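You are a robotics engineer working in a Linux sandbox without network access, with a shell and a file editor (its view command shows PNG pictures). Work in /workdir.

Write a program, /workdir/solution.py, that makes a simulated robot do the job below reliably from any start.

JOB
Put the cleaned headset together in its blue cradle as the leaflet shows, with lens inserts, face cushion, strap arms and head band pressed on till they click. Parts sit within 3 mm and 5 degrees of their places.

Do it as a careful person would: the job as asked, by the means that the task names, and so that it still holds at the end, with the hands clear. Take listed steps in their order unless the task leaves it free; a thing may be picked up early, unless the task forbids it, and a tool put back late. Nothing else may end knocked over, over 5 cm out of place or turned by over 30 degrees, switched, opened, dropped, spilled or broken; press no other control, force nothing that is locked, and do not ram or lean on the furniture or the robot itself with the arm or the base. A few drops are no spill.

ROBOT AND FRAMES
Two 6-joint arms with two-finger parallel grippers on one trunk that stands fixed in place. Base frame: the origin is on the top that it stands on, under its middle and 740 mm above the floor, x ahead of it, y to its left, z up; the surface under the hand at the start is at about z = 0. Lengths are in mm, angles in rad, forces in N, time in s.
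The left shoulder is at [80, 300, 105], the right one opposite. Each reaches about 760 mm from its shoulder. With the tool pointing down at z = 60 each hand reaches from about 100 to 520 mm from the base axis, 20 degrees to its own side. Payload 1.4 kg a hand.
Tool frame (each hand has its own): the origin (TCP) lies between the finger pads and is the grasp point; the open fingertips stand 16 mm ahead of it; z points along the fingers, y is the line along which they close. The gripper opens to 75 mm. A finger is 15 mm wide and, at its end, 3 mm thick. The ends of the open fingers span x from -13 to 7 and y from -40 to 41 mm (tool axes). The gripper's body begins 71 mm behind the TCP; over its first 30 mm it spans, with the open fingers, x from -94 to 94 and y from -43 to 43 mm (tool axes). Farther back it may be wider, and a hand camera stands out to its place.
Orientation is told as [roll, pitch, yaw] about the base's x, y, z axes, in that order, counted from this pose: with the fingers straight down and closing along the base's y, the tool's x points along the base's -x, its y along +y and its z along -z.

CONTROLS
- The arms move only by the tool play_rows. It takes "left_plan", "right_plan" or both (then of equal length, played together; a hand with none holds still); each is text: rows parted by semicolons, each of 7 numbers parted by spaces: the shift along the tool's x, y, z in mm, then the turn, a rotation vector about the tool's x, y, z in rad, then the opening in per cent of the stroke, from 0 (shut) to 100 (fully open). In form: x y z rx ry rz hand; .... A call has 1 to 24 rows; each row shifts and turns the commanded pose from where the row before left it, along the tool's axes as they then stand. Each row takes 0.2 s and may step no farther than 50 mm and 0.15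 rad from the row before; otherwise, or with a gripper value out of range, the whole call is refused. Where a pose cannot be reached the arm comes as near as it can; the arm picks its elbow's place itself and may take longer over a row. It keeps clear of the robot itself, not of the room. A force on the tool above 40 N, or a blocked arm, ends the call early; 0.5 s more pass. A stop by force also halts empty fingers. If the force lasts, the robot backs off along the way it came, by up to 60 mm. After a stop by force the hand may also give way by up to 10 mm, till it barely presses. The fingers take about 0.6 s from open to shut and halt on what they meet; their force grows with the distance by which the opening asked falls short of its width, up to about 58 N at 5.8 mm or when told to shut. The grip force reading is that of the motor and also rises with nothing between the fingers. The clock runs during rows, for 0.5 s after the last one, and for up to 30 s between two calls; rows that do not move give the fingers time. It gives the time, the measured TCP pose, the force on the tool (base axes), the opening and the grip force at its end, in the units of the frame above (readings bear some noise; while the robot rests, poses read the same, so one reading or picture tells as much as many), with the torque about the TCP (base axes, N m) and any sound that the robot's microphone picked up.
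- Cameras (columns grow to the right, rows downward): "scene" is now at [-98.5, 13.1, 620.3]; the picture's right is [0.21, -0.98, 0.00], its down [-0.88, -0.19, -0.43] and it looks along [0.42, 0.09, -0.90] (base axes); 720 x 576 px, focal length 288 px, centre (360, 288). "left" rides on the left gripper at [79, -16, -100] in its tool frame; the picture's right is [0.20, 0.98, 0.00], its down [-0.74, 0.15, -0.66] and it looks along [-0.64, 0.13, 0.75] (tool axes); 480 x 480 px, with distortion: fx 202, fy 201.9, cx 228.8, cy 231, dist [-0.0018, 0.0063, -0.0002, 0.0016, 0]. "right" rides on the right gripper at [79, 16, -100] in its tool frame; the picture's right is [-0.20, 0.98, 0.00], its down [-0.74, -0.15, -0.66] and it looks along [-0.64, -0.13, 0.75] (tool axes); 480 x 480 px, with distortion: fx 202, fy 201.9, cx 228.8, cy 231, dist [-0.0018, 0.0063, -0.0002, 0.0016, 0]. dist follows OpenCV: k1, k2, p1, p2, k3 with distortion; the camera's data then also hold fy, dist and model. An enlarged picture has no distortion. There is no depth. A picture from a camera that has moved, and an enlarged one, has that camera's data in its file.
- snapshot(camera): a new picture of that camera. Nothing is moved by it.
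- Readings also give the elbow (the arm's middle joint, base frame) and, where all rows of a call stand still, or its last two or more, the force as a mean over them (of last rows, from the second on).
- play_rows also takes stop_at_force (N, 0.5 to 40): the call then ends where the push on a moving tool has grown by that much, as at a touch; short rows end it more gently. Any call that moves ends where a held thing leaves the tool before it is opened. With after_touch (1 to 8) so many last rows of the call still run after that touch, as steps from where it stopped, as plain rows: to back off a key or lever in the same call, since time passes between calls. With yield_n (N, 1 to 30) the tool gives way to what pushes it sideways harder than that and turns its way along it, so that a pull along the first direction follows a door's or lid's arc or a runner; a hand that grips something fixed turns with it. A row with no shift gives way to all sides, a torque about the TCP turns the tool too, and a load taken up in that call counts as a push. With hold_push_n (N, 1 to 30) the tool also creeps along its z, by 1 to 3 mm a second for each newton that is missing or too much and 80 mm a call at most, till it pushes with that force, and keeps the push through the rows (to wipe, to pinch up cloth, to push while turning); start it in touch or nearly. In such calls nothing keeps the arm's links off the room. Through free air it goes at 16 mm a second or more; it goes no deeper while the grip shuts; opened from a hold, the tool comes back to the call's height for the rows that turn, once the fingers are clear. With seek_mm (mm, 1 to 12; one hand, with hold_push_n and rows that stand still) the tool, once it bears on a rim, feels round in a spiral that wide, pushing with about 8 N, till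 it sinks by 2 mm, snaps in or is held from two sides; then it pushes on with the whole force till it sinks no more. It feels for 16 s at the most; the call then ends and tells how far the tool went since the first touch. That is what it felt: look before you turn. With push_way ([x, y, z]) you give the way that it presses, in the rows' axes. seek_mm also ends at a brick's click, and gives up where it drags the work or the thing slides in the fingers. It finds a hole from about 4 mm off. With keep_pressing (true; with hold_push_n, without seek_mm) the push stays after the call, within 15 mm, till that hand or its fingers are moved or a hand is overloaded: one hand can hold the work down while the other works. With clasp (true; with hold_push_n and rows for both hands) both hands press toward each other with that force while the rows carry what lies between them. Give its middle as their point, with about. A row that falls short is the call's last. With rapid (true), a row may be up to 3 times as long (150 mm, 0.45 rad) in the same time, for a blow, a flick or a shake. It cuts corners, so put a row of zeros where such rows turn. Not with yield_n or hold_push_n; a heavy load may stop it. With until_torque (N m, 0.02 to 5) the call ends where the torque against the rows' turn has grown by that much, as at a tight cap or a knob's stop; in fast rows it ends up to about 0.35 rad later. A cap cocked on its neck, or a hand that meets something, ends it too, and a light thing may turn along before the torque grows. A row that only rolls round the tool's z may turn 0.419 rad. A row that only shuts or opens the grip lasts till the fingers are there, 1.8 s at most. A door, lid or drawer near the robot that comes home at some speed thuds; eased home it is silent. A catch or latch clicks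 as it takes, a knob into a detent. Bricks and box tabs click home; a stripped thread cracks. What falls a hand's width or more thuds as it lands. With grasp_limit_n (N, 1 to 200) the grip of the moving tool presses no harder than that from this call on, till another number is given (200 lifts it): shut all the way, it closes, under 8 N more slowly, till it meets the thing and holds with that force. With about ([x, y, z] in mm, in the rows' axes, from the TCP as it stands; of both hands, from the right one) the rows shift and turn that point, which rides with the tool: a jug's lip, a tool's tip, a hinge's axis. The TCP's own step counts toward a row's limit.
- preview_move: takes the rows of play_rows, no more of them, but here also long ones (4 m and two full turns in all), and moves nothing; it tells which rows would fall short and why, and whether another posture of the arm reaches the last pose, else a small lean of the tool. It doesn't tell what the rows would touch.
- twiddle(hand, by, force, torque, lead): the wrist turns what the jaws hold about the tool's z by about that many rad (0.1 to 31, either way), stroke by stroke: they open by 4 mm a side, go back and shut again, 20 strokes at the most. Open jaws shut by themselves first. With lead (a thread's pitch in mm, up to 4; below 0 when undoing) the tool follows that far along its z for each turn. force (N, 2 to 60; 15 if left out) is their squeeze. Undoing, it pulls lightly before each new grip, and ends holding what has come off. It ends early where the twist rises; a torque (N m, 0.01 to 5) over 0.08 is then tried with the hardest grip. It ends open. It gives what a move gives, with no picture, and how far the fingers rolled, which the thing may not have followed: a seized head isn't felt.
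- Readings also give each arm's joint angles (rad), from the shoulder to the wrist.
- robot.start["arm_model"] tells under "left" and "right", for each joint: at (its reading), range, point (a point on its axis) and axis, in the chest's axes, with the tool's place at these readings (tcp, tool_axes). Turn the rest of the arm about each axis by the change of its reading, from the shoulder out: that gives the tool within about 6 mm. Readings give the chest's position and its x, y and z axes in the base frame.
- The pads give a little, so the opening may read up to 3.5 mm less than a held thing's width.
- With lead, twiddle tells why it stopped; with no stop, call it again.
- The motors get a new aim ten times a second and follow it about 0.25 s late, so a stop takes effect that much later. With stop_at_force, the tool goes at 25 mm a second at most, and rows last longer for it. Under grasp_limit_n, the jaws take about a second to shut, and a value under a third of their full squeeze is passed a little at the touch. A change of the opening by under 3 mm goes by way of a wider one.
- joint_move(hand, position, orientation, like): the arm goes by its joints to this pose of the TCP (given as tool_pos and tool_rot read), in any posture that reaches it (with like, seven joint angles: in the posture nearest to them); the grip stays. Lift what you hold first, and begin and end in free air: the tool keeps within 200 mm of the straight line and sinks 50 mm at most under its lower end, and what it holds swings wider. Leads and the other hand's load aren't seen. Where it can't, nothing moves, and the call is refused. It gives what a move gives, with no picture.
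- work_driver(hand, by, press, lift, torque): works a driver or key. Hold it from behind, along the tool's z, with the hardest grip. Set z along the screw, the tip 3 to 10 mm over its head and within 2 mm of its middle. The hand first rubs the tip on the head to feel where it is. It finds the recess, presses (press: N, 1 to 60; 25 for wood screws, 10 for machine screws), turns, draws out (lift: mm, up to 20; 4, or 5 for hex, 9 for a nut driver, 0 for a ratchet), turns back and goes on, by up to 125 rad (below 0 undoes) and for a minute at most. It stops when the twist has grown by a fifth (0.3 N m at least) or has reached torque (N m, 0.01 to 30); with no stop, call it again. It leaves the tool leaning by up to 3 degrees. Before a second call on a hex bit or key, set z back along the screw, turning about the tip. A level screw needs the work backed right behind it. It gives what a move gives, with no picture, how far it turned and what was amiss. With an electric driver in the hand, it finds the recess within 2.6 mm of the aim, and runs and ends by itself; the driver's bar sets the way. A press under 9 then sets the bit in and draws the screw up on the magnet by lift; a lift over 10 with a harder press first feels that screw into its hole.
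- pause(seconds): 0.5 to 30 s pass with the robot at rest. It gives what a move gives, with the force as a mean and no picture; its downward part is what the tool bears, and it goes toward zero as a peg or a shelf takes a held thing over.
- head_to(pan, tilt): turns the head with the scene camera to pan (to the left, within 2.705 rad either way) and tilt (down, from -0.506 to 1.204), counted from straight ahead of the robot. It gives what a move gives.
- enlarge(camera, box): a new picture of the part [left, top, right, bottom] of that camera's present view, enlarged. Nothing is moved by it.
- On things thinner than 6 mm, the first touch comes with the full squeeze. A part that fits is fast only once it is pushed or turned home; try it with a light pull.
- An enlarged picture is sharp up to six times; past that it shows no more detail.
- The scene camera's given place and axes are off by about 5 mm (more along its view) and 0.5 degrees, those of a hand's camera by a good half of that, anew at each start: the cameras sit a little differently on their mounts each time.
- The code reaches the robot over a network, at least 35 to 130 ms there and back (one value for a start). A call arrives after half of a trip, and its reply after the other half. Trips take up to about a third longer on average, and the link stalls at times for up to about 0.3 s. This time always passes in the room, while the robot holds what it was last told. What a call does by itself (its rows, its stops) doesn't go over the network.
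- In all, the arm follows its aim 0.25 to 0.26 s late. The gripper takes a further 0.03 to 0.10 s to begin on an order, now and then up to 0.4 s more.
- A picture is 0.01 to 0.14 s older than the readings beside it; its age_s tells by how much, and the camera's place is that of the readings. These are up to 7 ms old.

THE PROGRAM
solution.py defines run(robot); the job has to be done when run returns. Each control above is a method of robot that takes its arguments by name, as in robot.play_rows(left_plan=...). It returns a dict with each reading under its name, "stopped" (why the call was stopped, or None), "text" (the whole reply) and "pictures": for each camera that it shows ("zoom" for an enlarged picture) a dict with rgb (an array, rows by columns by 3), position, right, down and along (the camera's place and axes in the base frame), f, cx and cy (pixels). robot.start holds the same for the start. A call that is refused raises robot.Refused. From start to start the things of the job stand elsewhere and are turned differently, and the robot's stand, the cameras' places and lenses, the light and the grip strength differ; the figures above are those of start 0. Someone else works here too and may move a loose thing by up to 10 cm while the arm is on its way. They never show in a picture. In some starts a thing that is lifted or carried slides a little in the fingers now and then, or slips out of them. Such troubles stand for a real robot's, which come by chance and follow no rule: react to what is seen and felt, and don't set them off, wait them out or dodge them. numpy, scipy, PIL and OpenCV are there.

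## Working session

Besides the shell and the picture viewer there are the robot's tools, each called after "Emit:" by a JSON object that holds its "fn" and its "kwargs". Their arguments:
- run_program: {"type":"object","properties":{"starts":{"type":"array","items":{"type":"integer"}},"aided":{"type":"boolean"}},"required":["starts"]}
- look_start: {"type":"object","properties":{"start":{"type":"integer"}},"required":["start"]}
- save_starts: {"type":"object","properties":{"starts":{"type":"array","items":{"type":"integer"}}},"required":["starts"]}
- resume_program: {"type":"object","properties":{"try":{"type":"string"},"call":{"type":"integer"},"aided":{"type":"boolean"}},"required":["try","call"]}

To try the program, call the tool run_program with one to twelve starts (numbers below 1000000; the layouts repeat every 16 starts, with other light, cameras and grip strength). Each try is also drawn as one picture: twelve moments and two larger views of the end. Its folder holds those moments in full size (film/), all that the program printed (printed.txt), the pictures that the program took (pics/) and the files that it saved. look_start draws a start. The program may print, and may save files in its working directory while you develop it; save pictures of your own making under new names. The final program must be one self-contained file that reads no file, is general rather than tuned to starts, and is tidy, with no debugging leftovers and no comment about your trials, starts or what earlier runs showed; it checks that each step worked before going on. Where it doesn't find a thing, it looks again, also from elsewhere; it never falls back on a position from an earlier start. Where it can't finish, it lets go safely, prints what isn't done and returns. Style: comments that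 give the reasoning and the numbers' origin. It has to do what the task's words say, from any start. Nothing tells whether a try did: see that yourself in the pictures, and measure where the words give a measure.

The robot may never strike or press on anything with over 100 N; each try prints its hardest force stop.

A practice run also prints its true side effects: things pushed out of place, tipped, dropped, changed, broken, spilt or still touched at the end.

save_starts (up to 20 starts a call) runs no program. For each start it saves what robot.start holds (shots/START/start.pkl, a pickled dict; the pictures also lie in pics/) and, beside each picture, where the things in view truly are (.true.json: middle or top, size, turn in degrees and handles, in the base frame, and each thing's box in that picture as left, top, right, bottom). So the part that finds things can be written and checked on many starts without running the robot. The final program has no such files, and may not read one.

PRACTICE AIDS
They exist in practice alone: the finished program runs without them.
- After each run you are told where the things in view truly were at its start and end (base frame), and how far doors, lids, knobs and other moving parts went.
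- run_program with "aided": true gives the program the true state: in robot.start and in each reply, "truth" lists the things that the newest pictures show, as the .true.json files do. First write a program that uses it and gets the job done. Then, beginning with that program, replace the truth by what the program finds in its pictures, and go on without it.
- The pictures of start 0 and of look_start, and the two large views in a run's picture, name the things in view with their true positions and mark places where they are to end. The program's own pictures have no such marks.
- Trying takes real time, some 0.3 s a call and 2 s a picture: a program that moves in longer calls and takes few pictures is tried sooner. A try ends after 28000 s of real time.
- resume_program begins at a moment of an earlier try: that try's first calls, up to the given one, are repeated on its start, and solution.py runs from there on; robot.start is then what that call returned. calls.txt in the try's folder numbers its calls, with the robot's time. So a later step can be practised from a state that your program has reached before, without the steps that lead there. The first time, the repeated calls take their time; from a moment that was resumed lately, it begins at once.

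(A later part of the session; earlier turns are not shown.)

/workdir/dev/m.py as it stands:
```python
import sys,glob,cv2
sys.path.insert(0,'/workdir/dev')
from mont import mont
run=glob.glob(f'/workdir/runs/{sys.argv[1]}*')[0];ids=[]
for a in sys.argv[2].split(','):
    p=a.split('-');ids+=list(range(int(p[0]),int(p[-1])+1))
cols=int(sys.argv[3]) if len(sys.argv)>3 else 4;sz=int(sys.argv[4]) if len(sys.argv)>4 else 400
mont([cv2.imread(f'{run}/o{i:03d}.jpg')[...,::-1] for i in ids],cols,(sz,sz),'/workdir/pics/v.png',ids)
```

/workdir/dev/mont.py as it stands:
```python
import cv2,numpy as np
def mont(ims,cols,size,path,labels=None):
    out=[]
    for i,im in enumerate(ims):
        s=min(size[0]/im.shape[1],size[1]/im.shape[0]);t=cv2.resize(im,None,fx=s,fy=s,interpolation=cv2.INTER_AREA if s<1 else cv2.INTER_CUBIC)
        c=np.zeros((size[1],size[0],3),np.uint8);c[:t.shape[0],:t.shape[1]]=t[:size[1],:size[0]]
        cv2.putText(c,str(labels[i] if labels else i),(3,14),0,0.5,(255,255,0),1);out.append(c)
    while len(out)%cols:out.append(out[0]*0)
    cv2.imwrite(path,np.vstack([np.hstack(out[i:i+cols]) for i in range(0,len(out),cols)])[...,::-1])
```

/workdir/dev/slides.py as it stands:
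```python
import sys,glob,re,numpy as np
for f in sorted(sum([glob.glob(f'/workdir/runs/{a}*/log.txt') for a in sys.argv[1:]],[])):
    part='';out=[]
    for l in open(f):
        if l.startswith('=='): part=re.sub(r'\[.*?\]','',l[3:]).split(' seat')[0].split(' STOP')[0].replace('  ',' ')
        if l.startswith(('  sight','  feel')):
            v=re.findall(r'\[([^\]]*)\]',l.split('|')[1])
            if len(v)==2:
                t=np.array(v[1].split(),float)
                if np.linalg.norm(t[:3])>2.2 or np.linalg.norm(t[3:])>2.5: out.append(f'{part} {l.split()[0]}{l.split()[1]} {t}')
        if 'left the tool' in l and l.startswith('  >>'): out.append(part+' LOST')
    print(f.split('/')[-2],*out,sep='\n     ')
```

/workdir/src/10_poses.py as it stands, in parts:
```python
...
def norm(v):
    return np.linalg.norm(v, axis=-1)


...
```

Emit:
{"fn": "run_program", "kwargs": {"starts": [16,32,48,17,28,25,29,21,23,26,18,46]}}

```text
start 16: the program ran to its end; ended at 559 s after 356 calls; force stops 0; side effects: none; picture: runs/018_start16/film.png
truly, at the start (base frame, mm): spacer frame middle [132.0, 483.0, 5.0], turned -82.0 degrees; lens insert middle [431.0, 120.0, 7.0], turned 28.0 degrees; strap arm middle [171.0, 19.0, 68.0], turned -74.0 degrees; lens insert middle [443.0, 390.0, 7.0], turned -99.0 degrees; strap arm middle [186.0, -35.0, 68.0], turned -74.0 degrees; face cushion middle [417.0, -82.0, 16.0], turned -87.0 degrees; head band middle [452.0, -280.0, 46.0], turned 147.0 degrees; headset visor middle [310.0, 150.0, 39.0], turned -90.0 degrees; leaflet middle [596.0, 79.0, 133.0], turned -84.0 degrees; slotted block middle [179.0, -8.0, 15.0], turned -74.0 degrees
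truly, at the end (base frame, mm): spacer frame middle [310.0, 149.0, 58.0], turned -90.0 degrees; lens insert middle [314.0, 182.0, 60.0], turned -91.0 degrees; strap arm middle [309.0, 241.0, 83.0], turned -90.0 degrees; lens insert middle [314.0, 118.0, 60.0], turned 110.0 degrees; strap arm middle [310.0, 58.0, 83.0], turned -90.0 degrees; face cushion middle [310.0, 150.0, 79.0], turned -90.0 degrees; head band middle [310.0, 150.0, 167.0], turned -90.0 degrees; headset visor middle [310.0, 150.0, 39.0], turned -90.0 degrees; slotted block middle [179.0, -8.0, 15.0], turned -75.0 degrees; leaflet middle [596.0, 79.0, 133.0], turned -84.0 degrees
The headset is together. | t 558.5 real 565

start 32: the program ran to its end; ended at 558 s after 327 calls; force stops 0; side effects: none; picture: runs/018_start32/film.png
truly, at the start (base frame, mm): spacer frame middle [132.0, 483.0, 5.0], turned -82.0 degrees; lens insert middle [431.0, 120.0, 7.0], turned 28.0 degrees; strap arm middle [171.0, 19.0, 68.0], turned -74.0 degrees; lens insert middle [443.0, 390.0, 7.0], turned -99.0 degrees; strap arm middle [186.0, -35.0, 68.0], turned -74.0 degrees; face cushion middle [417.0, -82.0, 16.0], turned -87.0 degrees; head band middle [452.0, -280.0, 46.0], turned 147.0 degrees; headset visor middle [310.0, 150.0, 39.0], turned -90.0 degrees; leaflet middle [596.0, 79.0, 133.0], turned -84.0 degrees; slotted block middle [179.0, -8.0, 15.0], turned -74.0 degrees
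truly, at the end (base frame, mm): spacer frame middle [310.0, 150.0, 58.0], turned -90.0 degrees; lens insert middle [314.0, 182.0, 60.0], turned 106.0 degrees; strap arm middle [310.0, 241.0, 83.0], turned -90.0 degrees; lens insert middle [314.0, 118.0, 60.0], turned -71.0 degrees; strap arm middle [310.0, 59.0, 83.0], turned -90.0 degrees; face cushion middle [310.0, 150.0, 79.0], turned -90.0 degrees; head band middle [310.0, 150.0, 167.0], turned -90.0 degrees; headset visor middle [310.0, 150.0, 39.0], turned -90.0 degrees; slotted block middle [179.0, -11.0, 15.0], turned -73.0 degrees; leaflet middle [596.0, 79.0, 133.0], turned -84.0 degrees
The headset is together. | t 558.2 real 535

start 48: the program ran to its end; ended at 593 s after 365 calls; force stops 0; side effects: none; picture: runs/018_start48/film.png
truly, at the start (base frame, mm): spacer frame middle [132.0, 483.0, 5.0], turned -82.0 degrees; lens insert middle [431.0, 120.0, 7.0], turned 28.0 degrees; strap arm middle [171.0, 19.0, 68.0], turned -74.0 degrees; lens insert middle [443.0, 390.0, 7.0], turned -99.0 degrees; strap arm middle [186.0, -35.0, 68.0], turned -74.0 degrees; face cushion middle [417.0, -82.0, 16.0], turned -87.0 degrees; head band middle [452.0, -280.0, 46.0], turned 147.0 degrees; headset visor middle [310.0, 150.0, 39.0], turned -90.0 degrees; leaflet middle [596.0, 79.0, 133.0], turned -84.0 degrees; slotted block middle [179.0, -8.0, 15.0], turned -74.0 degrees
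truly, at the end (base frame, mm): spacer frame middle [310.0, 150.0, 58.0], turned -90.0 degrees; lens insert middle [314.0, 118.0, 60.0], turned -80.0 degrees; strap arm middle [309.0, 241.0, 83.0], turned -90.0 degrees; lens insert middle [314.0, 182.0, 60.0], turned -109.0 degrees; strap arm middle [310.0, 59.0, 83.0], turned -89.0 degrees; face cushion middle [310.0, 150.0, 79.0], turned -90.0 degrees; head band middle [310.0, 150.0, 167.0], turned -89.0 degrees; headset visor middle [310.0, 150.0, 39.0], turned -90.0 degrees; slotted block middle [179.0, -9.0, 15.0], turned -74.0 degrees
The headset is together. | t 593.1 real 583

start 17: the program ran to its end; ended at 347 s after 235 calls; force stops 0; side effects: none; picture: runs/018_start17/film.png
truly, at the start (base frame, mm): spacer frame middle [411.0, 316.0, 5.0], turned 29.0 degrees; lens insert middle [162.0, 84.0, 7.0], turned -31.0 degrees; strap arm middle [229.0, -105.0, 68.0], turned -96.0 degrees; lens insert middle [453.0, 78.0, 7.0], turned -104.0 degrees; strap arm middle [223.0, -161.0, 68.0], turned -96.0 degrees; face cushion middle [363.0, -153.0, 16.0], turned 176.0 degrees; head band middle [365.0, -351.0, 46.0], turned -16.0 degrees; slotted block middle [226.0, -133.0, 15.0], turned -96.0 degrees; headset visor middle [310.0, 50.0, 39.0], turned -90.0 degrees; leaflet middle [619.0, 50.0, 133.0], turned -90.0 degrees
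truly, at the end (base frame, mm): spacer frame middle [310.0, 50.0, 58.0], turned -90.0 degrees; lens insert middle [314.0, 82.0, 60.0], turned -19.0 degrees; strap arm middle [310.0, 142.0, 83.0], turned -90.0 degrees; lens insert middle [314.0, 18.0, 60.0], turned -150.0 degrees; strap arm middle [223.0, -163.0, 68.0], turned -96.0 degrees; face cushion middle [310.0, 50.0, 79.0], turned -90.0 degrees; head band middle [365.0, -351.0, 46.0], turned -16.0 degrees; slotted block middle [226.0, -139.0, 15.0], turned -96.0 degrees; headset visor middle [310.0, 50.0, 39.0], turned -90.0 degrees
the strap arm cannot be brought to its place
the strap arm cannot be brought to its place
the strap arm cannot be brought to its place
the strap arm cannot be brought to its place
the strap arm cannot be brought to its place
the strap arm cannot be brought to its place
the strap arm cannot be brought to its place
the strap arm cannot be brought to its place
the strap arm cannot be brought to its place
the strap arm will not go on, and the later parts must wait for it
Not fitted: strap arm, head band | t 333.6 real 411

start 28: the program ran to its end; ended at 404 s after 286 calls; force stops 0; side effects: none; picture: runs/018_start28/film.png
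truly, at the start (base frame, mm): spacer frame middle [387.0, 264.0, 5.0], turned -134.0 degrees; lens insert middle [240.0, 331.0, 7.0], turned 105.0 degrees; strap arm middle [394.0, -231.0, 68.0], turned -90.0 degrees; lens insert middle [132.0, 31.0, 7.0], turned 114.0 degrees; strap arm middle [394.0, -288.0, 68.0], turned -90.0 degrees; face cushion middle [427.0, -444.0, 16.0], turned 38.0 degrees; head band middle [150.0, -178.0, 46.0], turned -99.0 degrees; slotted block middle [394.0, -258.0, 15.0], turned -89.0 degrees; headset visor middle [310.0, -50.0, 39.0], turned -90.0 degrees; leaflet middle [617.0, -31.0, 133.0], turned -90.0 degrees
truly, at the end (base frame, mm): spacer frame middle [310.0, -50.0, 58.0], turned -90.0 degrees; lens insert middle [314.0, -18.0, 60.0], turned 111.0 degrees; strap arm middle [394.0, -231.0, 68.0], turned -90.0 degrees; lens insert middle [314.0, -82.0, 60.0], turned 61.0 degrees; strap arm middle [394.0, -288.0, 68.0], turned -90.0 degrees; face cushion middle [310.0, -50.0, 79.0], turned -90.0 degrees; head band middle [150.0, -178.0, 46.0], turned -99.0 degrees; slotted block middle [394.0, -258.0, 15.0], turned -89.0 degrees; headset visor middle [310.0, -50.0, 39.0], turned -90.0 degrees
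the lens insert did not go home
the strap arm cannot be brought to its place
the strap arm cannot be brought to its place
the strap arm cannot be brought to its place
the strap arm cannot be brought to its place
the strap arm cannot be brought to its place
the strap arm cannot be brought to its place
the strap arm cannot be brought to its place
the strap arm cannot be brought to its place
the strap arm cannot be brought to its place
the strap arm cannot be brought to its place
the strap arm will not go on, and the later parts must wait for it
Not fitted: strap arm, strap arm, head band | t 383.1 real 481

start 25: the program ran to its end; ended at 332 s after 209 calls; force stops 0; side effects: none; picture: runs/018_start25/film.png
truly, at the start (base frame, mm): spacer frame middle [290.0, 551.0, 5.0], turned -135.0 degrees; lens insert middle [163.0, 150.0, 7.0], turned 31.0 degrees; strap arm middle [263.0, 91.0, 68.0], turned -94.0 degrees; strap arm middle [259.0, 36.0, 68.0], turned -94.0 degrees; face cushion middle [409.0, -99.0, 16.0], turned -26.0 degrees; head band middle [197.0, -158.0, 46.0], turned 65.0 degrees; slotted block middle [261.0, 63.0, 15.0], turned -94.0 degrees; headset visor middle [310.0, 250.0, 39.0], turned -90.0 degrees
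truly, at the end (base frame, mm): spacer frame middle [290.0, 551.0, 5.0], turned -135.0 degrees; lens insert middle [314.0, 282.0, 60.0], turned 19.0 degrees; strap arm middle [263.0, 91.0, 68.0], turned -94.0 degrees; lens insert middle [127.0, 389.0, 7.0], turned 122.0 degrees; strap arm middle [259.0, 36.0, 68.0], turned -94.0 degrees; face cushion middle [409.0, -99.0, 16.0], turned -26.0 degrees; head band middle [197.0, -158.0, 46.0], turned 65.0 degrees; headset visor middle [310.0, 250.0, 39.0], turned -90.0 degrees; slotted block middle [261.0, 63.0, 15.0], turned -94.0 degrees; leaflet middle [596.0, 275.0, 133.0], turned -87.0 degrees
left arm: a row fell short
left arm: a row fell short
left arm: a row fell short
left arm: a row fell short
left arm: a row fell short
left arm: a row fell short
left arm: a row fell short
left arm: a row fell short
left arm: a row fell short
the lens insert will not go on, and the later parts must wait for it
Not fitted: lens insert, spacer frame, face cushion, strap arm, strap arm, head band | t 331.5 real 330

start 29: the program ran to its end; ended at 568 s after 340 calls; force stops 0; side effects: none; picture: runs/018_start29/film.png
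truly, at the start (base frame, mm): spacer frame middle [234.0, 500.0, 5.0], turned 104.0 degrees; lens insert middle [361.0, 98.0, 7.0], turned 171.0 degrees; strap arm middle [256.0, -50.0, 68.0], turned -101.0 degrees; lens insert middle [62.0, 114.0, 7.0], turned -69.0 degrees; strap arm middle [246.0, -105.0, 68.0], turned -101.0 degrees; face cushion middle [368.0, -222.0, 16.0], turned 20.0 degrees; head band middle [409.0, -74.0, 46.0], turned -3.0 degrees; leaflet middle [512.0, 229.0, 133.0], turned -89.0 degrees; headset visor middle [260.0, 150.0, 39.0], turned -90.0 degrees; slotted block middle [251.0, -77.0, 15.0], turned -101.0 degrees
truly, at the end (base frame, mm): spacer frame middle [261.0, 151.0, 58.0], turned -90.0 degrees; lens insert middle [264.0, 118.0, 60.0], turned 36.0 degrees; strap arm middle [260.0, 59.0, 83.0], turned -90.0 degrees; lens insert middle [264.0, 182.0, 60.0], turned -160.0 degrees; strap arm middle [260.0, 242.0, 83.0], turned -90.0 degrees; face cushion middle [260.0, 150.0, 79.0], turned -90.0 degrees; head band middle [260.0, 150.0, 167.0], turned 90.0 degrees; headset visor middle [260.0, 150.0, 39.0], turned -90.0 degrees; slotted block middle [251.0, -80.0, 15.0], turned -101.0 degrees; leaflet middle [513.0, 230.0, 133.0], turned -89.0 degrees
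The headset is together. | t 568.4 real 554

start 21: the program ran to its end; ended at 539 s after 360 calls; force stops 0; side effects: none; picture: runs/018_start21/film.png
truly, at the start (base frame, mm): spacer frame middle [180.0, 483.0, 5.0], turned 4.0 degrees; lens insert middle [321.0, 507.0, 7.0], turned 125.0 degrees; strap arm middle [225.0, 42.0, 68.0], turned -54.0 degrees; lens insert middle [400.0, 566.0, 7.0], turned 72.0 degrees; strap arm middle [258.0, -3.0, 68.0], turned -54.0 degrees; face cushion middle [253.0, -205.0, 16.0], turned 30.0 degrees; head band middle [427.0, 8.0, 46.0], turned 73.0 degrees; slotted block middle [242.0, 20.0, 15.0], turned -54.0 degrees; headset visor middle [310.0, 250.0, 39.0], turned -90.0 degrees
truly, at the end (base frame, mm): spacer frame middle [310.0, 250.0, 58.0], turned -90.0 degrees; lens insert middle [314.0, 218.0, 60.0], turned -50.0 degrees; strap arm middle [310.0, 341.0, 83.0], turned 90.0 degrees; lens insert middle [314.0, 282.0, 60.0], turned -90.0 degrees; strap arm middle [310.0, 159.0, 83.0], turned -90.0 degrees; face cushion middle [310.0, 250.0, 79.0], turned -90.0 degrees; head band middle [310.0, 250.0, 167.0], turned 90.0 degrees; headset visor middle [310.0, 250.0, 39.0], turned -90.0 degrees; leaflet middle [612.0, 320.0, 133.0], turned -90.0 degrees; slotted block middle [243.0, 18.0, 15.0], turned -54.0 degrees
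the head band did not slip on
The headset is together. | t 539.2 real 577

start 23: the program ran to its end; ended at 543 s after 337 calls; force stops 0; side effects: none; picture: runs/018_start23/film.png
truly, at the start (base frame, mm): spacer frame middle [225.0, 148.0, 5.0], turned 32.0 degrees; lens insert middle [514.0, -219.0, 7.0], turned -65.0 degrees; strap arm middle [489.0, -299.0, 68.0], turned -42.0 degrees; lens insert middle [222.0, -292.0, 7.0], turned 136.0 degrees; strap arm middle [531.0, -336.0, 68.0], turned -42.0 degrees; face cushion middle [486.0, -528.0, 16.0], turned 145.0 degrees; head band middle [328.0, -382.0, 46.0], turned 3.0 degrees; leaflet middle [543.0, 49.0, 133.0], turned -45.0 degrees
truly, at the end (base frame, mm): spacer frame middle [326.0, -170.0, 58.0], turned -45.0 degrees; lens insert middle [351.0, -190.0, 60.0], turned -45.0 degrees; strap arm middle [390.0, -234.0, 83.0], turned -45.0 degrees; lens insert middle [306.0, -145.0, 60.0], turned 111.0 degrees; strap arm middle [261.0, -105.0, 83.0], turned -45.0 degrees; face cushion middle [325.0, -170.0, 79.0], turned -45.0 degrees; head band middle [325.0, -170.0, 167.0], turned 135.0 degrees; headset visor middle [325.0, -170.0, 39.0], turned -45.0 degrees; slotted block middle [513.0, -318.0, 15.0], turned -43.0 degrees; leaflet middle [543.0, 49.0, 133.0], turned -45.0 degrees
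The headset is together. | t 543.3 real 572

start 26: the program ran to its end; ended at 480 s after 308 calls; force stops 0; side effects: none; picture: runs/018_start26/film.png
truly, at the start (base frame, mm): spacer frame middle [410.0, 300.0, 5.0], turned -101.0 degrees; lens insert middle [460.0, 118.0, 7.0], turned -82.0 degrees; strap arm middle [316.0, -162.0, 68.0], turned -64.0 degrees; lens insert middle [191.0, 185.0, 7.0], turned 174.0 degrees; strap arm middle [341.0, -213.0, 68.0], turned -64.0 degrees; face cushion middle [435.0, -170.0, 16.0], turned -88.0 degrees; head band middle [369.0, -350.0, 46.0], turned 153.0 degrees; slotted block middle [328.0, -188.0, 15.0], turned -64.0 degrees; headset visor middle [310.0, 50.0, 39.0], turned -90.0 degrees; leaflet middle [619.0, 50.0, 133.0], turned -90.0 degrees
truly, at the end (base frame, mm): spacer frame middle [311.0, 50.0, 58.0], turned -90.0 degrees; lens insert middle [314.0, 82.0, 60.0], turned -79.0 degrees; strap arm middle [310.0, -41.0, 83.0], turned -90.0 degrees; lens insert middle [314.0, 18.0, 60.0], turned 5.0 degrees; strap arm middle [311.0, 141.0, 83.0], turned -90.0 degrees; face cushion middle [310.0, 50.0, 79.0], turned -90.0 degrees; head band middle [310.0, 50.0, 167.0], turned -90.0 degrees; slotted block middle [331.0, -186.0, 15.0], turned -66.0 degrees; headset visor middle [310.0, 50.0, 39.0], turned -90.0 degrees
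the spacer frame is not seen where it should be
the cradle is not seen where it should be
The headset is together. | t 480.3 real 510

start 18: the program ran to its end; ended at 633 s after 403 calls; force stops 0; side effects: none; picture: runs/018_start18/film.png
truly, at the start (base frame, mm): spacer frame middle [416.0, 542.0, 5.0], turned 115.0 degrees; lens insert middle [227.0, 297.0, 7.0], turned 149.0 degrees; strap arm middle [288.0, -64.0, 68.0], turned -93.0 degrees; lens insert middle [386.0, 397.0, 7.0], turned 97.0 degrees; strap arm middle [285.0, -120.0, 68.0], turned -93.0 degrees; face cushion middle [392.0, -130.0, 16.0], turned -90.0 degrees; head band middle [93.0, 147.0, 46.0], turned 34.0 degrees; headset visor middle [310.0, 150.0, 39.0], turned -90.0 degrees; leaflet middle [566.0, 171.0, 133.0], turned -91.0 degrees; slotted block middle [287.0, -92.0, 15.0], turned -93.0 degrees
truly, at the end (base frame, mm): spacer frame middle [310.0, 150.0, 58.0], turned -90.0 degrees; lens insert middle [314.0, 182.0, 60.0], turned 106.0 degrees; strap arm middle [310.0, 241.0, 83.0], turned -90.0 degrees; lens insert middle [314.0, 118.0, 60.0], turned -84.0 degrees; strap arm middle [309.0, 59.0, 83.0], turned -91.0 degrees; face cushion middle [310.0, 150.0, 79.0], turned -90.0 degrees; head band middle [310.0, 150.0, 167.0], turned 90.0 degrees; headset visor middle [310.0, 150.0, 39.0], turned -90.0 degrees; slotted block middle [289.0, -95.0, 15.0], turned -92.0 degrees; leaflet middle [566.0, 171.0, 133.0], turned -91.0 degrees
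left arm: stopped in row 14 (left hand): the held thing left the tool; the commanded pose is now the measured 
the face cushion did not slip on
the face cushion did not slip on
The headset is together. | t 633.1 real 653

start 46: the program ran to its end; ended at 524 s after 347 calls; force stops 0; side effects: none; picture: runs/018_start46/film.png
truly, at the start (base frame, mm): spacer frame middle [223.0, 343.0, 5.0], turned -126.0 degrees; lens insert middle [110.0, 123.0, 7.0], turned -60.0 degrees; strap arm middle [162.0, -127.0, 68.0], turned -79.0 degrees; lens insert middle [421.0, 222.0, 7.0], turned -96.0 degrees; strap arm middle [172.0, -182.0, 68.0], turned -79.0 degrees; face cushion middle [321.0, -192.0, 16.0], turned -90.0 degrees; head band middle [425.0, -379.0, 46.0], turned 48.0 degrees; headset visor middle [310.0, 50.0, 39.0], turned -90.0 degrees; slotted block middle [167.0, -154.0, 15.0], turned -79.0 degrees; leaflet middle [613.0, -12.0, 133.0], turned -91.0 degrees
truly, at the end (base frame, mm): spacer frame middle [310.0, 50.0, 58.0], turned -90.0 degrees; lens insert middle [314.0, 18.0, 60.0], turned -30.0 degrees; strap arm middle [310.0, -42.0, 83.0], turned -90.0 degrees; lens insert middle [314.0, 82.0, 60.0], turned 105.0 degrees; strap arm middle [309.0, 141.0, 83.0], turned -90.0 degrees; face cushion middle [310.0, 50.0, 79.0], turned -90.0 degrees; head band middle [310.0, 50.0, 167.0], turned 90.0 degrees; slotted block middle [168.0, -153.0, 15.0], turned -79.0 degrees; headset visor middle [310.0, 50.0, 39.0], turned -90.0 degrees
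the spacer frame did not slip on
The headset is together. | t 523.8 real 542
```

```bash
cd /workdir && for n in 17 28; do grep -E 'strap arm|block' runs/018_start$n/log.txt | grep -v cannot | cut -c1-140 | sed -n '1,4p;12,22p'; done; grep -E '^==|^[a-z]|sight|lens insert' runs/018_start25/log.txt | cut -c1-140 | head -40
```

```text
 look_round head for ['head band', 'strap arm', 'strap arm', 'face cushion', 'spacer frame', 'lens insert', 'lens insert']
  confirm [6] head slotted block True [88] [ 226.7 -108.9    0.   -96.2] from guess 10
  confirm [14] head strap arm True [97] [ 220.5 -164.5    8.   -96.4] from guess 1
  confirm [15] head strap arm True [98] [ 226.6 -108.8    7.8  -96.1] from guess 1
  confirm [75] head strap arm True [99] [ 225.7 -108.5    7.9  -96.3] from guess 0
== strap arm [ 225.7 -108.5  -96.3] left w 6 lean 43 seat [309.5 137.8  23.1 -90.2] t 264.5 real 304
  confirm [90] head strap arm False [53] [ 220.5 -164.2    8.7  -96.5] from guess 0
 look_round head for ['strap arm']
  confirm [91] head strap arm False [3] [ 227.5 -109.1    7.9  -95.9] from guess 0
  confirm [92] head strap arm False [55] [ 221.8 -164.8    7.9  -95.9] from guess 0
  confirm [93] head slotted block False [71, 30, 12, 9, 2, 9, 29, 11, 7, 12, 10, 11] [ 240.  -172.     0.    71.8] from guess 0
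  confirm [94] head slotted block False [12, 14, 15, 10, 5, 2, 5, 6, 9, 7, 7, 8] [500.  236.    0.  -48.7] from guess 0
  confirm [95] head slotted block False [4, 2, 1, 29, 7, 8, 10, 5, 2, 2, 3, 4] [632.  276.    0.  119.7] from guess 0
  confirm [96] head slotted block False [26, 14, 30, 31, 11, 14, 12, 8, 9, 11, 13, 23] [548.  248.    0.  -72.7] from guess 0
  confirm [97] head strap arm True [72, 71] [537.2 -46.3   2.9 -71.7] from guess 4
 look_round head for ['head band', 'strap arm', 'strap arm', 'face cushion', 'spacer frame', 'lens insert', 'lens insert']
  confirm [6] head slotted block False [78] [ 400.  -232.     0.   -97.3] from guess 0
  confirm [7] head slotted block False [80] [ 392.  -288.     0.    76.6] from guess 0
  confirm [8] head slotted block False [18] [ 440.  -252.     0.  -135.6] from guess 0
  confirm [45] head strap arm True [75] [530.2 166.1   2.9 -70.9] from guess 0
  confirm [46] head strap arm True [96] [ 390.2 -227.6    7.9  -89.7] from guess 0
  confirm [59] head strap arm True [75] [530.3 166.    2.9 -70.9] from guess 0
  confirm [60] head strap arm True [96] [ 389.9 -227.5    7.9  -89.8] from guess 0
  confirm [68] head strap arm True [75] [530.3 166.2   2.9 -70.9] from guess 0
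  confirm [69] head strap arm True [97] [ 389.5 -227.3    8.   -89.8] from guess 0
  confirm [85] head strap arm True [76] [530.3 166.    2.9 -70.9] from guess 0
  confirm [86] head strap arm True [100] [ 389.  -227.     8.   -89.8] from guess 1
  confirm [105] head strap arm True [76] [530.5 165.9   2.9 -70.9] from guess 2
  confirm [106] head strap arm True [100] [ 388.6 -226.9    8.1  -89.8] from guess 0
  confirm [108] head strap arm True [76] [530.5 166.1   2.9 -70.9] from guess 0
zoom keys ['stopped', 'text', '1.01 times; it has an f, cx and cy of its own', 'pictures']
 look_round head for ['head band', 'strap arm', 'strap arm', 'face cushion', 'spacer frame', 'lens insert', 'lens insert']
  confirm [9] head lens insert True [93] [169.5 155.   -0.  147.2] from guess 2
 look_round head for ['lens insert']
 look_round head for ['lens insert']
 look_round head for ['lens insert']
 look_round head for ['lens insert']
 look_round head for ['lens insert']
  sight [10]  1 cra85 vis87 blo94 | [-4.6  4.7  0.   1.8 -1.7  0.3] 
  sight [11]  1 cra94 vis84 blo89 arm83 arm80 fra98 ins96 | [ 3.  -3.7  3.4 -2.6  3.6  2.2] 
  confirm [17] head lens insert True [92] [169.5 155.   -0.  151. ] from guess 0
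 look_round head for ['lens insert']
 look_round left for ['lens insert']
 look_round right for ['lens insert']
 look_round head for ['lens insert']
 look_round left for ['lens insert']
  confirm [18] left lens insert True [97] [174.1 148.3  -0.   31.1] from guess 2
== lens insert [174.1 148.3  31.1] left w 46 lean 0 seat [321.  287.4  53.1 -90. ] t 117.7 real 119
  sight [19]  1 ins8 ins94 | [ 0.4 -1.7  2.6 -0.3 -2.3  0.2] 
  sight [20]  1 ins9 ins92 | [ 0.4 -0.6 -0.3  0.  -0.3 -0. ] 
  sight [21]  1 ins7 ins84 | [-0.5  0.8  0.1 -0.  -0.  -0.1] 
  sight [23]  2 ins95 cra92 vis91 fra99 | [ 1.7 -3.7 -0.6 -0.5 -0.2  0.4] [0. 0. 0. 0. 0. 0.]
  sight [24]  2 ins94 cra93 vis88 fra100 | [-0.5  0.8 -0.2 -0.3 -0.3  0.1] [ 0.  0.  0. -0.  0.  0.]
  sight [25, 26]  2 cra94/96 vis88/88 fra100 ins89/91 | [-0.2 -0.3 -0.4  0.   0.  -0.1] [ 0.  -0.1 -0.1 -0.   0.  -0. ]
  sight [27, 28]  2 cra95/96 vis87/88 fra100 ins93/0 | [ 0.4  0.4  0.2 -0.1  0.1  0.1] [ 0.   0.1 -0.1 -0.  -0.   0. ]
  confirm [34] head lens insert False [0] [169.6 155.   -0.  151. ] from guess 0
 look_round head for ['lens insert']
 look_round left for ['lens insert']
 look_round right for ['lens insert']
 look_round head for ['lens insert']
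 look_round left for ['lens insert']
 look_round right for ['lens insert']
  confirm lens insert hidden [136. 388.]
  confirm [35] right lens insert True [100] [159.8 391.3   0.  -64.1] from guess 18
== lens insert [159.8 391.3 -64.1] left w 46 lean 0 seat [320.7 223.3  53.1 -89.9] t 200.9 real 203
  sight [36]  1 ins98 | [-20.3  14.9  -1.6  -0.1  -0.4  -0.5] 
left arm: a row fell short
  confirm lens insert hidden [157.7 391.1]
== lens insert [157.7 391.1 -35. ] left w 46 lean 15 seat [320.7 223.3  53.1 -89.9] t 213.9 real 218
  sight [42]  1 ins97 | [  6.2 -21.   -0.2  -0.4  -0.3  -0.7] 
```

```bash
cd /workdir && python dev/m.py 018_start17 90,93,97 3 480 && cp pics/v.png pics/v1.png && python dev/m.py 018_start28 6,7,45 3 480 && python -c "
import cv2,numpy as np
a=cv2.imread('pics/v1.png')[:390];b=cv2.imread('pics/v.png')[:390];cv2.imwrite('pics/v.png',np.vstack([a,b]))"; grep -E '^==|^[a-z]|sight|lens insert' runs/018_start25/log.txt | cut -c1-120 | sed -n '41,70p'
```

```text
left arm: a row fell short
  confirm lens insert hidden [156.1 391.7]
== lens insert [156.1 391.7  84.4] left w 46 lean 0 seat [320.7 223.3  53.1 -89.9] t 232.6 real 236
left arm: a row fell short
  confirm lens insert hidden [156.1 391.7]
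== lens insert [156.1 391.7 -20.6] left w 46 lean 15 seat [320.7 223.3  53.1 -89.9] t 244.7 real 250
  sight [53]  1 ins100 | [ 1.2  4.2 -3.1  0.1 -0.3  0. ] 
  sight [54]  1 ins96 | [ 0.4  0.4  0.4 -0.1 -0.1 -0. ] 
left arm: a row fell short
  confirm lens insert hidden [156.1 390.9]
== lens insert [156.1 390.9 -36.1] left w 46 lean 0 seat [320.7 223.3  53.1 -89.9] t 260.9 real 268
left arm: a row fell short
  confirm lens insert hidden [156.1 390.9]
== lens insert [156.1 390.9 -21.1] left w 46 lean 15 seat [320.7 223.3  53.1 -89.9] t 272.9 real 283
left arm: a row fell short
  confirm lens insert hidden [156.1 390.9]
== lens insert [156.1 390.9 -36.1] left w 46 lean 15 seat [320.7 223.3  53.1 -89.9] t 285.6 real 297
  sight [70]  1 ins98 | [ 4.  -1.5  0.6  0.1  0.1 -0.1] 
  sight [71]  1 ins98 | [-0.2 -0.6 -1.2  0.3 -0.1  0. ] 
left arm: a row fell short
  confirm lens insert hidden [155.4 390.8]
== lens insert [155.4 390.8  83.5] left w 46 lean 0 seat [320.7 223.3  53.1 -89.9] t 306.8 real 314
left arm: a row fell short
  confirm lens insert hidden [155.4 390.8]
== lens insert [155.4 390.8 -21.5] left w 46 lean 15 seat [320.7 223.3  53.1 -89.9] t 318.6 real 325
left arm: a row fell short
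the lens insert will not go on, and the later parts must wait for it
Not fitted: lens insert, spacer frame, face cushion, strap arm, strap arm, head band
```

View /workdir/pics/v.png

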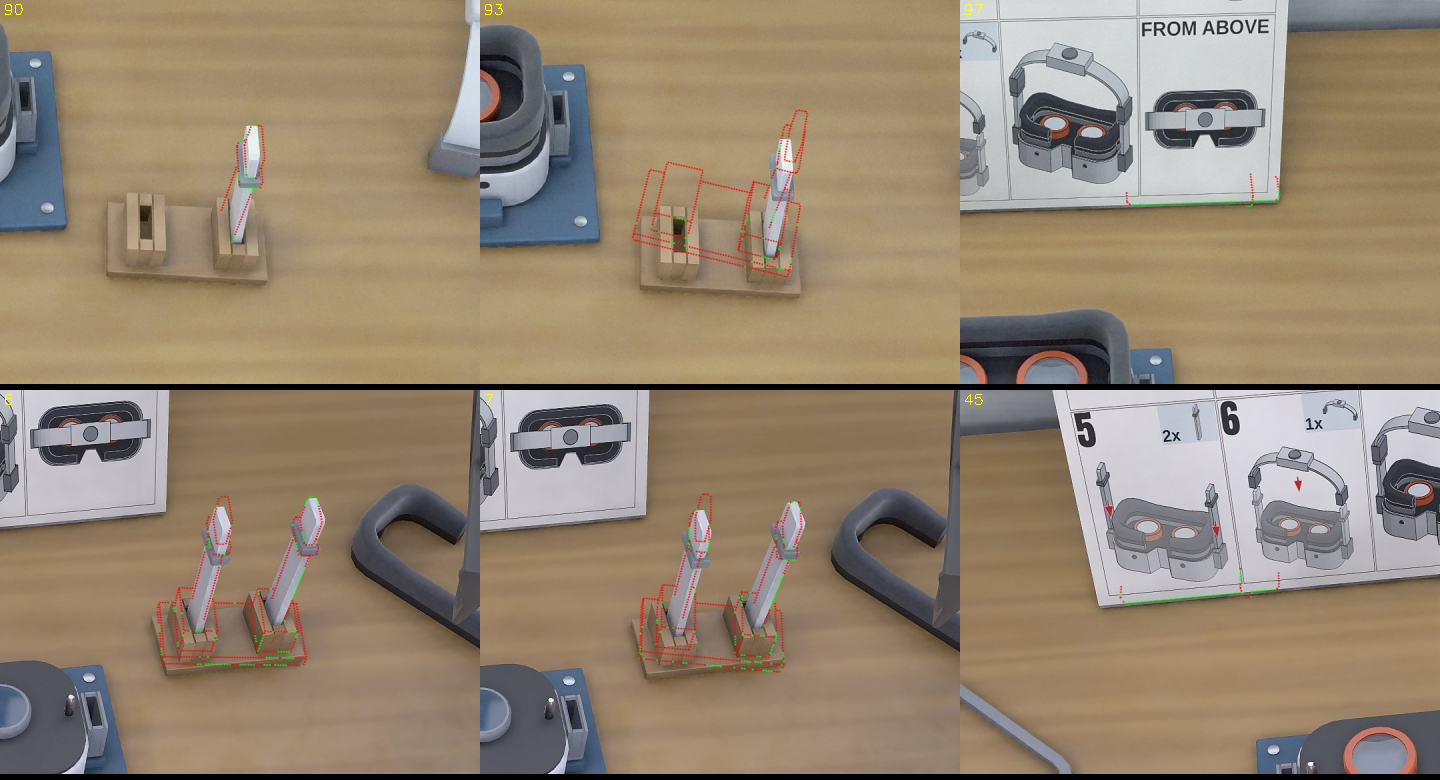

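```bash
cd /workdir && python dev/slides.py 018 | cut -c1-110 | grep -v 'lens insert.*feel'; grep -B7 -A12 'left the tool' runs/018_start18/log.txt | grep -v 'confirm.*True.*guess 0' | cut -c1-170 | head -30; grep -B12 'cushion did not slip' runs/018_start18/log.txt | cut -c1-170
```

```text
018_start16
     head band right w 33.5 lean 52 sight[133, [ 4.7  0.2  2.9  0.4 -2.7 -0. ]
018_start17
     face cushion right w 12.6 lean 15 sight[69] [-0.2  0.1  1.  -0.8 -2.8  0.1]
018_start18
     spacer frame left w 7.7 lean 0 feel[51] [-2.1  0.1  0.9 -3.2 -0.2 -0.2]
     spacer frame left w 7.7 lean 0 LOST
     head band left w 33.5 lean 36 feel[136] [ 2.1  0.6  3.8 -0.2 -2.3  0.2]
018_start21
     face cushion left w 12.6 lean 15 feel[83] [ 3.3 -1.4 -1.1  0.2 -1.1 -1.7]
018_start23
018_start25
018_start26
018_start28
     face cushion right w 12.6 lean 0 sight[92] [-0.2 -0.1  2.3  0.4  0.1 -0.3]
018_start29
018_start32
     face cushion left w 12.6 lean 30 feel[64] [-3.4  0.5  0.8  0.3 -0.7  0. ]
018_start46
018_start48
  confirm spacer frame hidden [406.9 543.5]
== spacer frame [406.9 543.5 115.6] left w 7.7 lean 0 seat [301.3 150.4  53.  -89.9] t 174.9 real 195
  sight [48]  1 fra89 | [-0.6  1.9  4.9 -0.4  0.9 -0.3] 
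  sight [49]  1 fra88 | [-1.2 -1.1 -0.7  0.   0.  -0.1] 
  sight [50]  1 fra91 | [ 0.5  0.3 -0.3 -0.2  0.   0. ] 
 held 6.9 off plan [ 0.3  0.1  0.8 -0.2 -0.   0.1]
  feel [51]  3 fra87 | [0. 0. 0. 0. 0. 0.] [-2.1  0.1  0.9 -3.2 -0.2 -0.2]
  >> 200.9 stopped stopped in row 14 (left hand): the held thing left the tool; the commanded pose is now the measured one
 fit_on FAIL off [-323.1  128.9   81.6   13.8  -14.3  177.5] F [0.3, 0.7, -0.1] clicks 0 t 200.9
left arm: stopped in row 14 (left hand): the held thing left the tool; the commanded pose is now the measured one
 look_round head for ['spacer frame']
  confirm spacer frame hidden [412. 524.]
  confirm spacer frame hidden [456. 508.]
 look_round left for ['spacer frame']
  confirm [56] left spacer frame True [94, 80] [419.2 523.6   0.  102.1] from guess 7
== spacer frame [419.2 523.6 102.1] left w 7.7 lean 15 seat [301.3 150.4  53.  -89.9] t 207.9 real 229
  sight [57]  1 fra85 | [ 2.  -2.7  0.2 -0.6  0.3  0.2] 
  sight [58]  1 fra90 | [ 0.2 -0.4 -0.7  0.1  0.   0. ] 
  sight [79, 80]  3 cra87/98 vis82/73 ban0 ins0/78 ins77/76 fra82/89 cus85/95 | [-1.   2.5  0.7 -0.   0.1 -0.2] [-0.   0.   0.1  0.1 -0.   0. ]
   miss 9.7 13.9 F [-3.3, -2.2, 0.2]
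   trim left [-0.2 -0.6 -1.  -0.9 -0.5  3.2] leeway 0.30
  sight [81, 82]  4 cra86/98 vis75/76 ban100 ins80/73 ins92/82 fra67/97 cus83/97 | [ 1.3 -2.1 -0.1  0.  -0.   0.1] [ 0.  -0.1 -0.1  0.1 -0.   0.1]
   miss 2.9 12.9 F [0.3, -0.7, -0.1]
   trim left [-0.5  1.3 -0.8 -0.3  1.3  1.7] leeway 0.30
  sight [83, 84]  3 cra88/97 vis74/76 ban100 ins80/74 ins81/80 fra72/96 cus85/97 | [ 0.7 -0.6  0.1  0.1  0.   0.1] [ 0.  -0.  -0.1  0.1  0.  -0. ]
   miss 0.8 11.3 F [0.2, 0.7, -0.1]
   lowered to [-3.2  2.6  6.2] clicks 0
  sight [85, 86]  3 cra83/97 vis80/73 ban0 ins75/91 ins77/80 fra78/90 cus85/94 | [-2.1  2.3 -0.1 -0.2  0.1 -0.2] [-0.1  0.   0.1 -0.2  0.2  0.1]
   miss 7.7 7.3 F [3.0, 5.7, 9.4]
 fit_on FAIL off [-4.1 -5.6  7.3 -0.1  0.   0.7] F [3.0, 5.7, 9.4] clicks 0 t 343.3
the face cushion did not slip on
--
  sight [88]  3 cus86 cra87 vis89 ban0 ins0 ins97 fra93 | [-0.2  2.2  1.7 -0.2  0.2 -0.1] [ 0.  0. -0. -0. -0.  0.]
  sight [89]  2 cus88 cra91 vis89 ban0 ins0 ins81 fra89 | [-1.1 -0.7 -1.4 -0.  -0.1 -0.1] [ 0. -0. -0. -0. -0. -0.]
   trim left [-0.8  0.4  2.   0.4  0.4  5.1] leeway 0.31
  sight [90, 91]  3 cra85/97 vis75/75 ban0 ins0/74 ins88/80 fra73/97 cus85/96 | [ 1.7 -2.  -0.1  0.2 -0.   0.1] [ 0.  -0.  -0.1  0.1 -0.  -0. ]
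   miss 2.4 14.4 F [-6.0, -10.7, -3.3]
   trim left [-0.4  0.2  0.2 -0.4  0.2  3.8] leeway 0.30
  sight [92, 93]  3 cra87/96 vis76/75 ban0 ins0/75 ins79/79 fra71/96 cus83/97 | [-0.2 -0.  -0.   0.  -0.1  0. ] [-0.   0.   0.   0.1 -0.  -0.1]
   miss 0.6 13.8 F [-0.6, -2.9, 0.1]
   lowered to [-3.9  3.3  7.3] clicks 0
  sight [94, 95]  4 cra86/96 vis85/71 ban0 ins0/88 ins81/80 fra78/89 cus85/93 | [-1.6  2.   0.9 -0.2  0.2 -0.2] [-0.   0.   0.1 -0.2  0.3  0.1]
   miss 8.5 7.4 F [6.8, 11.2, 9.3]
 fit_on FAIL off [-4.8 -6.   7.3  0.   0.   0.8] F [6.8, 11.2, 9.3] clicks 0 t 374.5
the face cushion did not slip on
```

```bash
cd /workdir && grep -B13 'did not slip' runs/018_start21/log.txt | cut -c1-170;echo; grep -B9 'did not slip' runs/018_start46/log.txt | cut -c1-170; echo; grep -B7 'cradle is not' runs/018_start26/log.txt | cut -c1-170; echo; grep -B9 -A9 'not go home' runs/018_start28/log.txt | cut -c1-170
```

```text
  sight [119]  1 ban93 | [ 0.3  0.   0.7 -0.   0.2  0. ] 
 held 62.9 off plan [2.8 0.2 0.7 0.4 0.9 0. ]
  feel [120]  2 ban94 | [0. 0. 0. 0. 0. 0.] [-1.7  0.   0.8 -0.1 -0.4  0.1]
  sight [121, 122]  2 cra0/93 vis0/75 arm100/96 arm88/96 cus96/96 ins0/94 ins91/86 fra95/93 ban90/98 | [ 0.1 -2.9 -4.1 -0.  -0.5  0.2] [-0.1  0.1 -0.1 -0.   0.   0. ]
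  sight [123]  3 ban87 cra0 vis0 arm98 arm95 cus96 ins82 ins75 fra94 | [ 1.   1.2  0.7 -0.   0.1 -0.1] [ 0.  0.  0. -0.  0. -0.]
  sight [124, 125]  3 cra0/93 vis0/74 arm98/98 arm93/0 cus96/96 ins80/95 ins79/89 fra90/95 ban88/97 | [-0.3 -0.9  0.4  0.2  0.2  0. ] [-0.1  0.1  0.1  0.1  0.1  0. ]
   miss 1.7 25.1 F [3.9, -1.8, 3.8]
  sight [126, 127]  3 cra0/96 vis0/74 arm97/100 arm98/0 cus96/96 ins83/93 ins76/90 fra85/89 ban88/97 | [-0.1  0.   0.1  0.1 -0.   0. ] [ 0.1  0.1 -0.   0.   0.  -0. ]
   miss 0.6 24.5 F [0.9, -1.1, 0.9]
   lowered to [-0.2  0.  17.6] clicks 0
  sight [128, 129]  3 cra0/95 vis0/69 arm100/100 arm96/0 cus95/97 ins85/93 ins79/87 fra94/97 ban86/97 | [ 0.   1.3 -0.5 -0.2  0.1 -0.2] [-0.1  0.1  0.  -0.   0.  -0.1]
   miss 1.3 18.5 F [2.2, -0.4, 6.5]
 fit_on FAIL off [-0.9  0.4 18.   0.5 -0.3  0.4] F [2.2, -0.4, 6.5] clicks 0 t 492.6
the head band did not slip on

  feel [63]  2 fra89 | [0. 0. 0. 0. 0. 0.] [-0.1  0.8 -0.3 -0.1 -0.   0. ]
  sight [64]  2 fra90 cra91 vis91 ban0 blo87 arm0 arm0 cus80 ins97 ins100 | [ 0.4 -0.4 -0.5  0.3  0.   0.3] [-0. -0.  0.  0.  0. -0.]
  sight [65]  2 fra89 cra95 vis87 ban0 blo91 arm0 arm0 cus0 ins94 ins91 | [ 0.9  0.7 -0.1 -0.1  0.  -0.2] [-0.  0. -0.  0.  0.  0.]
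  sight [66, 67]  2 cra95/98 vis85/88 ban0 blo91 arm0 arm0 cus0 ins92/92 ins97/87 fra90/91 | [-0.2 -0.7  0.4 -0.1  0.1  0.2] [-0.1 -0.1  0.1 -0.  -0.   0.1]
   miss 0.6 20.4 F [-1.7, 0.5, 0.1]
   lowered to [ 1.7 -2.6 16.8] clicks 0
  sight [68, 69]  3 cra96/97 vis88/88 ban0 blo91 arm0 arm0 cus0 ins95/91 ins92/86 fra89/91 | [ 0.1  0.5  0.1  0.2 -0.1 -0.2] [-0.   0.  -0.1  0.5  0.3 -0.1]
   miss 3.5 17.0 F [6.2, -4.5, 6.8]
 fit_on FAIL off [ 2.5  2.3 16.9 -0.2 -0.  -0.1] F [6.2, -4.5, 6.8] clicks 0 t 234.3
the spacer frame did not slip on

  sight [70]  2 cra95 vis87 blo84 arm0 cus91 ins0 ins0 fra0 | [ 24.7  -2.  -11.2   2.9  -1.7  -0.1] 
  sight [71]  1 cra97 vis83 blo64 cus87 ins0 fra0 | [-0.4 -0.7  1.2  0.1 -0.3 -0.1] 
  sight [72]  1 cra95 vis88 blo75 cus91 ins0 ins0 fra0 | [ 0.4 -0.   0.3 -0.1  0.1  0. ] 
 held 11.1 off plan [ 0.1 -0.3  0.5 -0.3 -0.3  0.3]
  feel [73]  2 cus89 | [0. 0. 0. 0. 0. 0.] [ 0.1 -0.1 -0.3  0.   0.  -0.2]
  sight [74] FAIL 3 cus91 cra59 vis33 ins0 ins68 fra44 | [0. 0. 0. 0. 0. 0.] [ 0. -0. -0.  0. -0. -0.]
 fit_on FAIL off [ 0.4 -3.  32.3  1.7  1.6  0.3] F [-6.1, -5.2, -2.1] clicks 0 t 256.4
the cradle is not seen where it should be

  sight [31]  3 ins82 cra98 vis93 arm0 fra0 | [-1.2  2.6  5.6 -0.4 -0.6 -0.3] [ 0.  0. -0. -0.  0.  0.]
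  sight [32]  4 ins79 cra96 vis89 arm0 fra0 | [ 3.1 -0.  -0.1  0.1  0.2  0.1] [ 0.  0. -0. -0.  0. -0.]
  sight [33, 34]  4 cra100/99 vis87/89 arm0 fra0 ins80/91 | [-0.6  0.1  0.1  0.  -0.1 -0. ] [ 0.1 -0.  -0.1 -0.   0.   0. ]
   miss 0.7 11.5 F [-2.7, 2.9, -1.4]
   lowered to [-0.   0.2 -0.2] clicks 0
  sight [35, 36]  4 cra98/98 vis87/88 arm0 fra0 ins81/92 | [-0.9  0.1 -0.2 -0.1 -0.3  0.1] [ 0.1 -0.1 -0.3 -0.   0.   0. ]
   miss 1.0 0.3 F [0.1, -0.6, 4.2]
 fit_on  off [ 1.   0.2  0.3  0.1 -0.2 -0.2] F [0.1, -0.6, 4.2] clicks 0 t 86.8
 press FAIL off [ 0.7  0.5 -0.4  0.2  0.1 -0.1] F [-0.4, 0.2, 4.8] clicks 0 t 97.9
the lens insert did not go home
  feel [37]  2 ins90 | [0. 0. 0. 0. 0. 0.] [-0.   0.   0.1  0.2  0.1 -0.3]
  sight [38]  4 ins78 cra98 vis93 arm0 fra0 | [-0.4  0.1  1.  -0.1  0.2 -0.3] [ 0.  0.  0. -0.  0.  0.]
  sight [39]  4 ins78 cra97 vis88 arm0 fra0 | [-0.7 -0.8 -0.9  0.1 -0.3 -0. ] [-0. -0. -0. -0.  0. -0.]
   trim left [ 0.2 -0.5  0.1] leeway 0.28
  sight [40, 41]  4 cra100/99 vis82/89 arm0 fra0 ins93/72 | [ 0.2  0.1  0.5 -0.  -0.   0.1] [-0.1  0.1  0.7 -0.   1.1 -0. ]
   miss 0.6 10.0 F [0.5, 0.8, 0.5]
   lowered to [0.3 0.3 0.2] clicks 0
  sight [42, 43]  2 cra99/99 vis86/87 arm0 fra0 ins100/98 | [ 0.1  0.5  0.4 -0.2  0.2  0. ] [ 0.  -0.1 -0.2 -0.  -0.   0. ]
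   miss 0.7 -0.0 F [7.5, -6.7, 2.9]
```

```bash
cd /workdir && grep -B12 -A14 'not go home' runs/018_start28/log.txt | grep -E 'held|feel|>>|press' | cut -c1-150; grep -B14 'not go home' runs/016_start30/log.txt | grep -E 'held|feel|>>|press' | cut -c1-150;  for r in runs/018_*; do echo "$(basename $r) $(grep -m2 '^  sight' $r/log.txt | sed -E 's/^  sight \[[0-9]*\]//; s/ (ban|blo|arm|cus|ins|fra)[0-9]+//g' | paste -sd' ') | $(python - <<E
import re,numpy as np
L=[l for l in open('$r/log.txt') if l.startswith('  sight')][2:]
v=[np.linalg.norm(np.array(re.findall(r'\[([^\]]*)\]',l.split('|')[1])[0].split(),float)[:3]) for l in L]
print(np.sort(v)[::-1][:4].round())
E
)"; done
```

```text
 held 44.2 off plan [ 0.3 -0.7 -0.8  0.1  0.1 -0.3]
  feel [30]  3 ins85 | [0. 0. 0. 0. 0. 0.] [ 0.2  0.9 -0.2 -0.2 -0.3 -0.6]
 press FAIL off [ 0.7  0.5 -0.4  0.2  0.1 -0.1] F [-0.4, 0.2, 4.8] clicks 0 t 97.9
  feel [37]  2 ins90 | [0. 0. 0. 0. 0. 0.] [-0.   0.   0.1  0.2  0.1 -0.3]
  >> 119.1 heard snap
 press  off [ 0.3  0.8 -1.1  0.6  0.2  0.1] F [7.0, -5.3, 5.2] clicks 1 t 119.1
 held 44.1 off plan [-0.7 -0.9 -0.2  0.3 -0.3 -0.5]
  feel [39]  3 ins82 | [0. 0. 0. 0. 0. 0.] [ 0.5  1.2 -0.8 -0.1 -0.3  0.1]
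 press FAIL off [ 0.4  0.1 -1.1 -0.1  0.1 -0.1] F [0.4, 1.4, 2.4] clicks 0 t 142.1
018_start16   1 cra67 vis86 | [ 6.1 18.  -3.8 -3.2  0.7  4.9]    1 cra84 vis84 | [-2.3 12.6  2.6  0.2  0.5  2.5]  | [10.  9.  7.  6.]
018_start17   1 cra91 vis86 | [-3.3 -9.  -4.2 -1.3 -3.4  2. ]    1 cra94 vis92 | [ 8.8 -9.   1.2  2.8  2.4  1. ]  | [22. 11.  8.  8.]
018_start18   1 cra94 vis88 | [12.1  6.3  0.5 -3.   2.2  3.5]    1 cra95 vis88 | [12.1  2.1 -1.2 -2.6  1.8 -2.2]  | [6. 6. 5. 5.]
018_start21   1 cra84 vis91 | [ 9.1 11.6 -4.2 -2.3 -0.8  1.6]    1 cra94 vis89 | [ 0.9 10.2 -0.6  1.  -0.9  0.3]  | [16. 15.  6.  6.]
018_start23   1 cra95 vis86 | [-4.3 -2.3  6.5 -0.7 -0.  -1.4]    1 cra93 vis95 | [  2.9 -10.7   0.9   2.7   0.4  -6.7]  | [12.  8.  8.  5.]
018_start25   1 cra85 vis87 | [-4.6  4.7  0.   1.8 -1.7  0.3]    1 cra94 vis84 | [ 3.  -3.7  3.4 -2.6  3.6  2.2]  | [25. 22.  5.  4.]
018_start26   1 cra94 vis89 | [7.8 5.4 1.4 1.  2.  0.3]    1 cra96 vis89 | [-3.7 10.2 -2.1  1.4 -2.1 -1.7]  | [27. 10.  9.  9.]
018_start28   1 cra93 vis87 | [14.5 -0.6 -0.3  0.7  2.5 -7.4]    1 cra96 vis90 | [ 1.4  5.3 -1.9  1.  -1.6  0.2]  | [9. 7. 6. 5.]
018_start29   1 cra91 vis92 | [-5.  -1.8  0.3 -1.7 -1.2 -0.1]    1 cra94 vis88 | [  3.9 -10.2   1.2   0.9   1.5  -1.6]  | [9. 8. 7. 7.]
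018_start32   1 cra92 vis90 | [ 4.8  5.3 -2.4 -2.7  0.4  5.9]    1 cra89 vis89 | [ 9.7  7.3 -3.   0.4  0.4  2.8]  | [12.  7.  7.  6.]
018_start46   1 cra93 vis89 | [ 4.3  0.1 -2.   0.9 -0.2 -0. ]    1 cra96 vis89 | [  2.8 -10.2   3.8   1.7   3.4  -3.3]  | [13.  9.  8.  7.]
018_start48   1 cra93 vis90 | [-0.4 -1.3 -0.2 -3.2  0.3  5.4]    1 cra92 vis89 | [ 9.6 -2.8 -2.9  0.5  0.4  2.9]  | [13. 11.  9.  8.]
```

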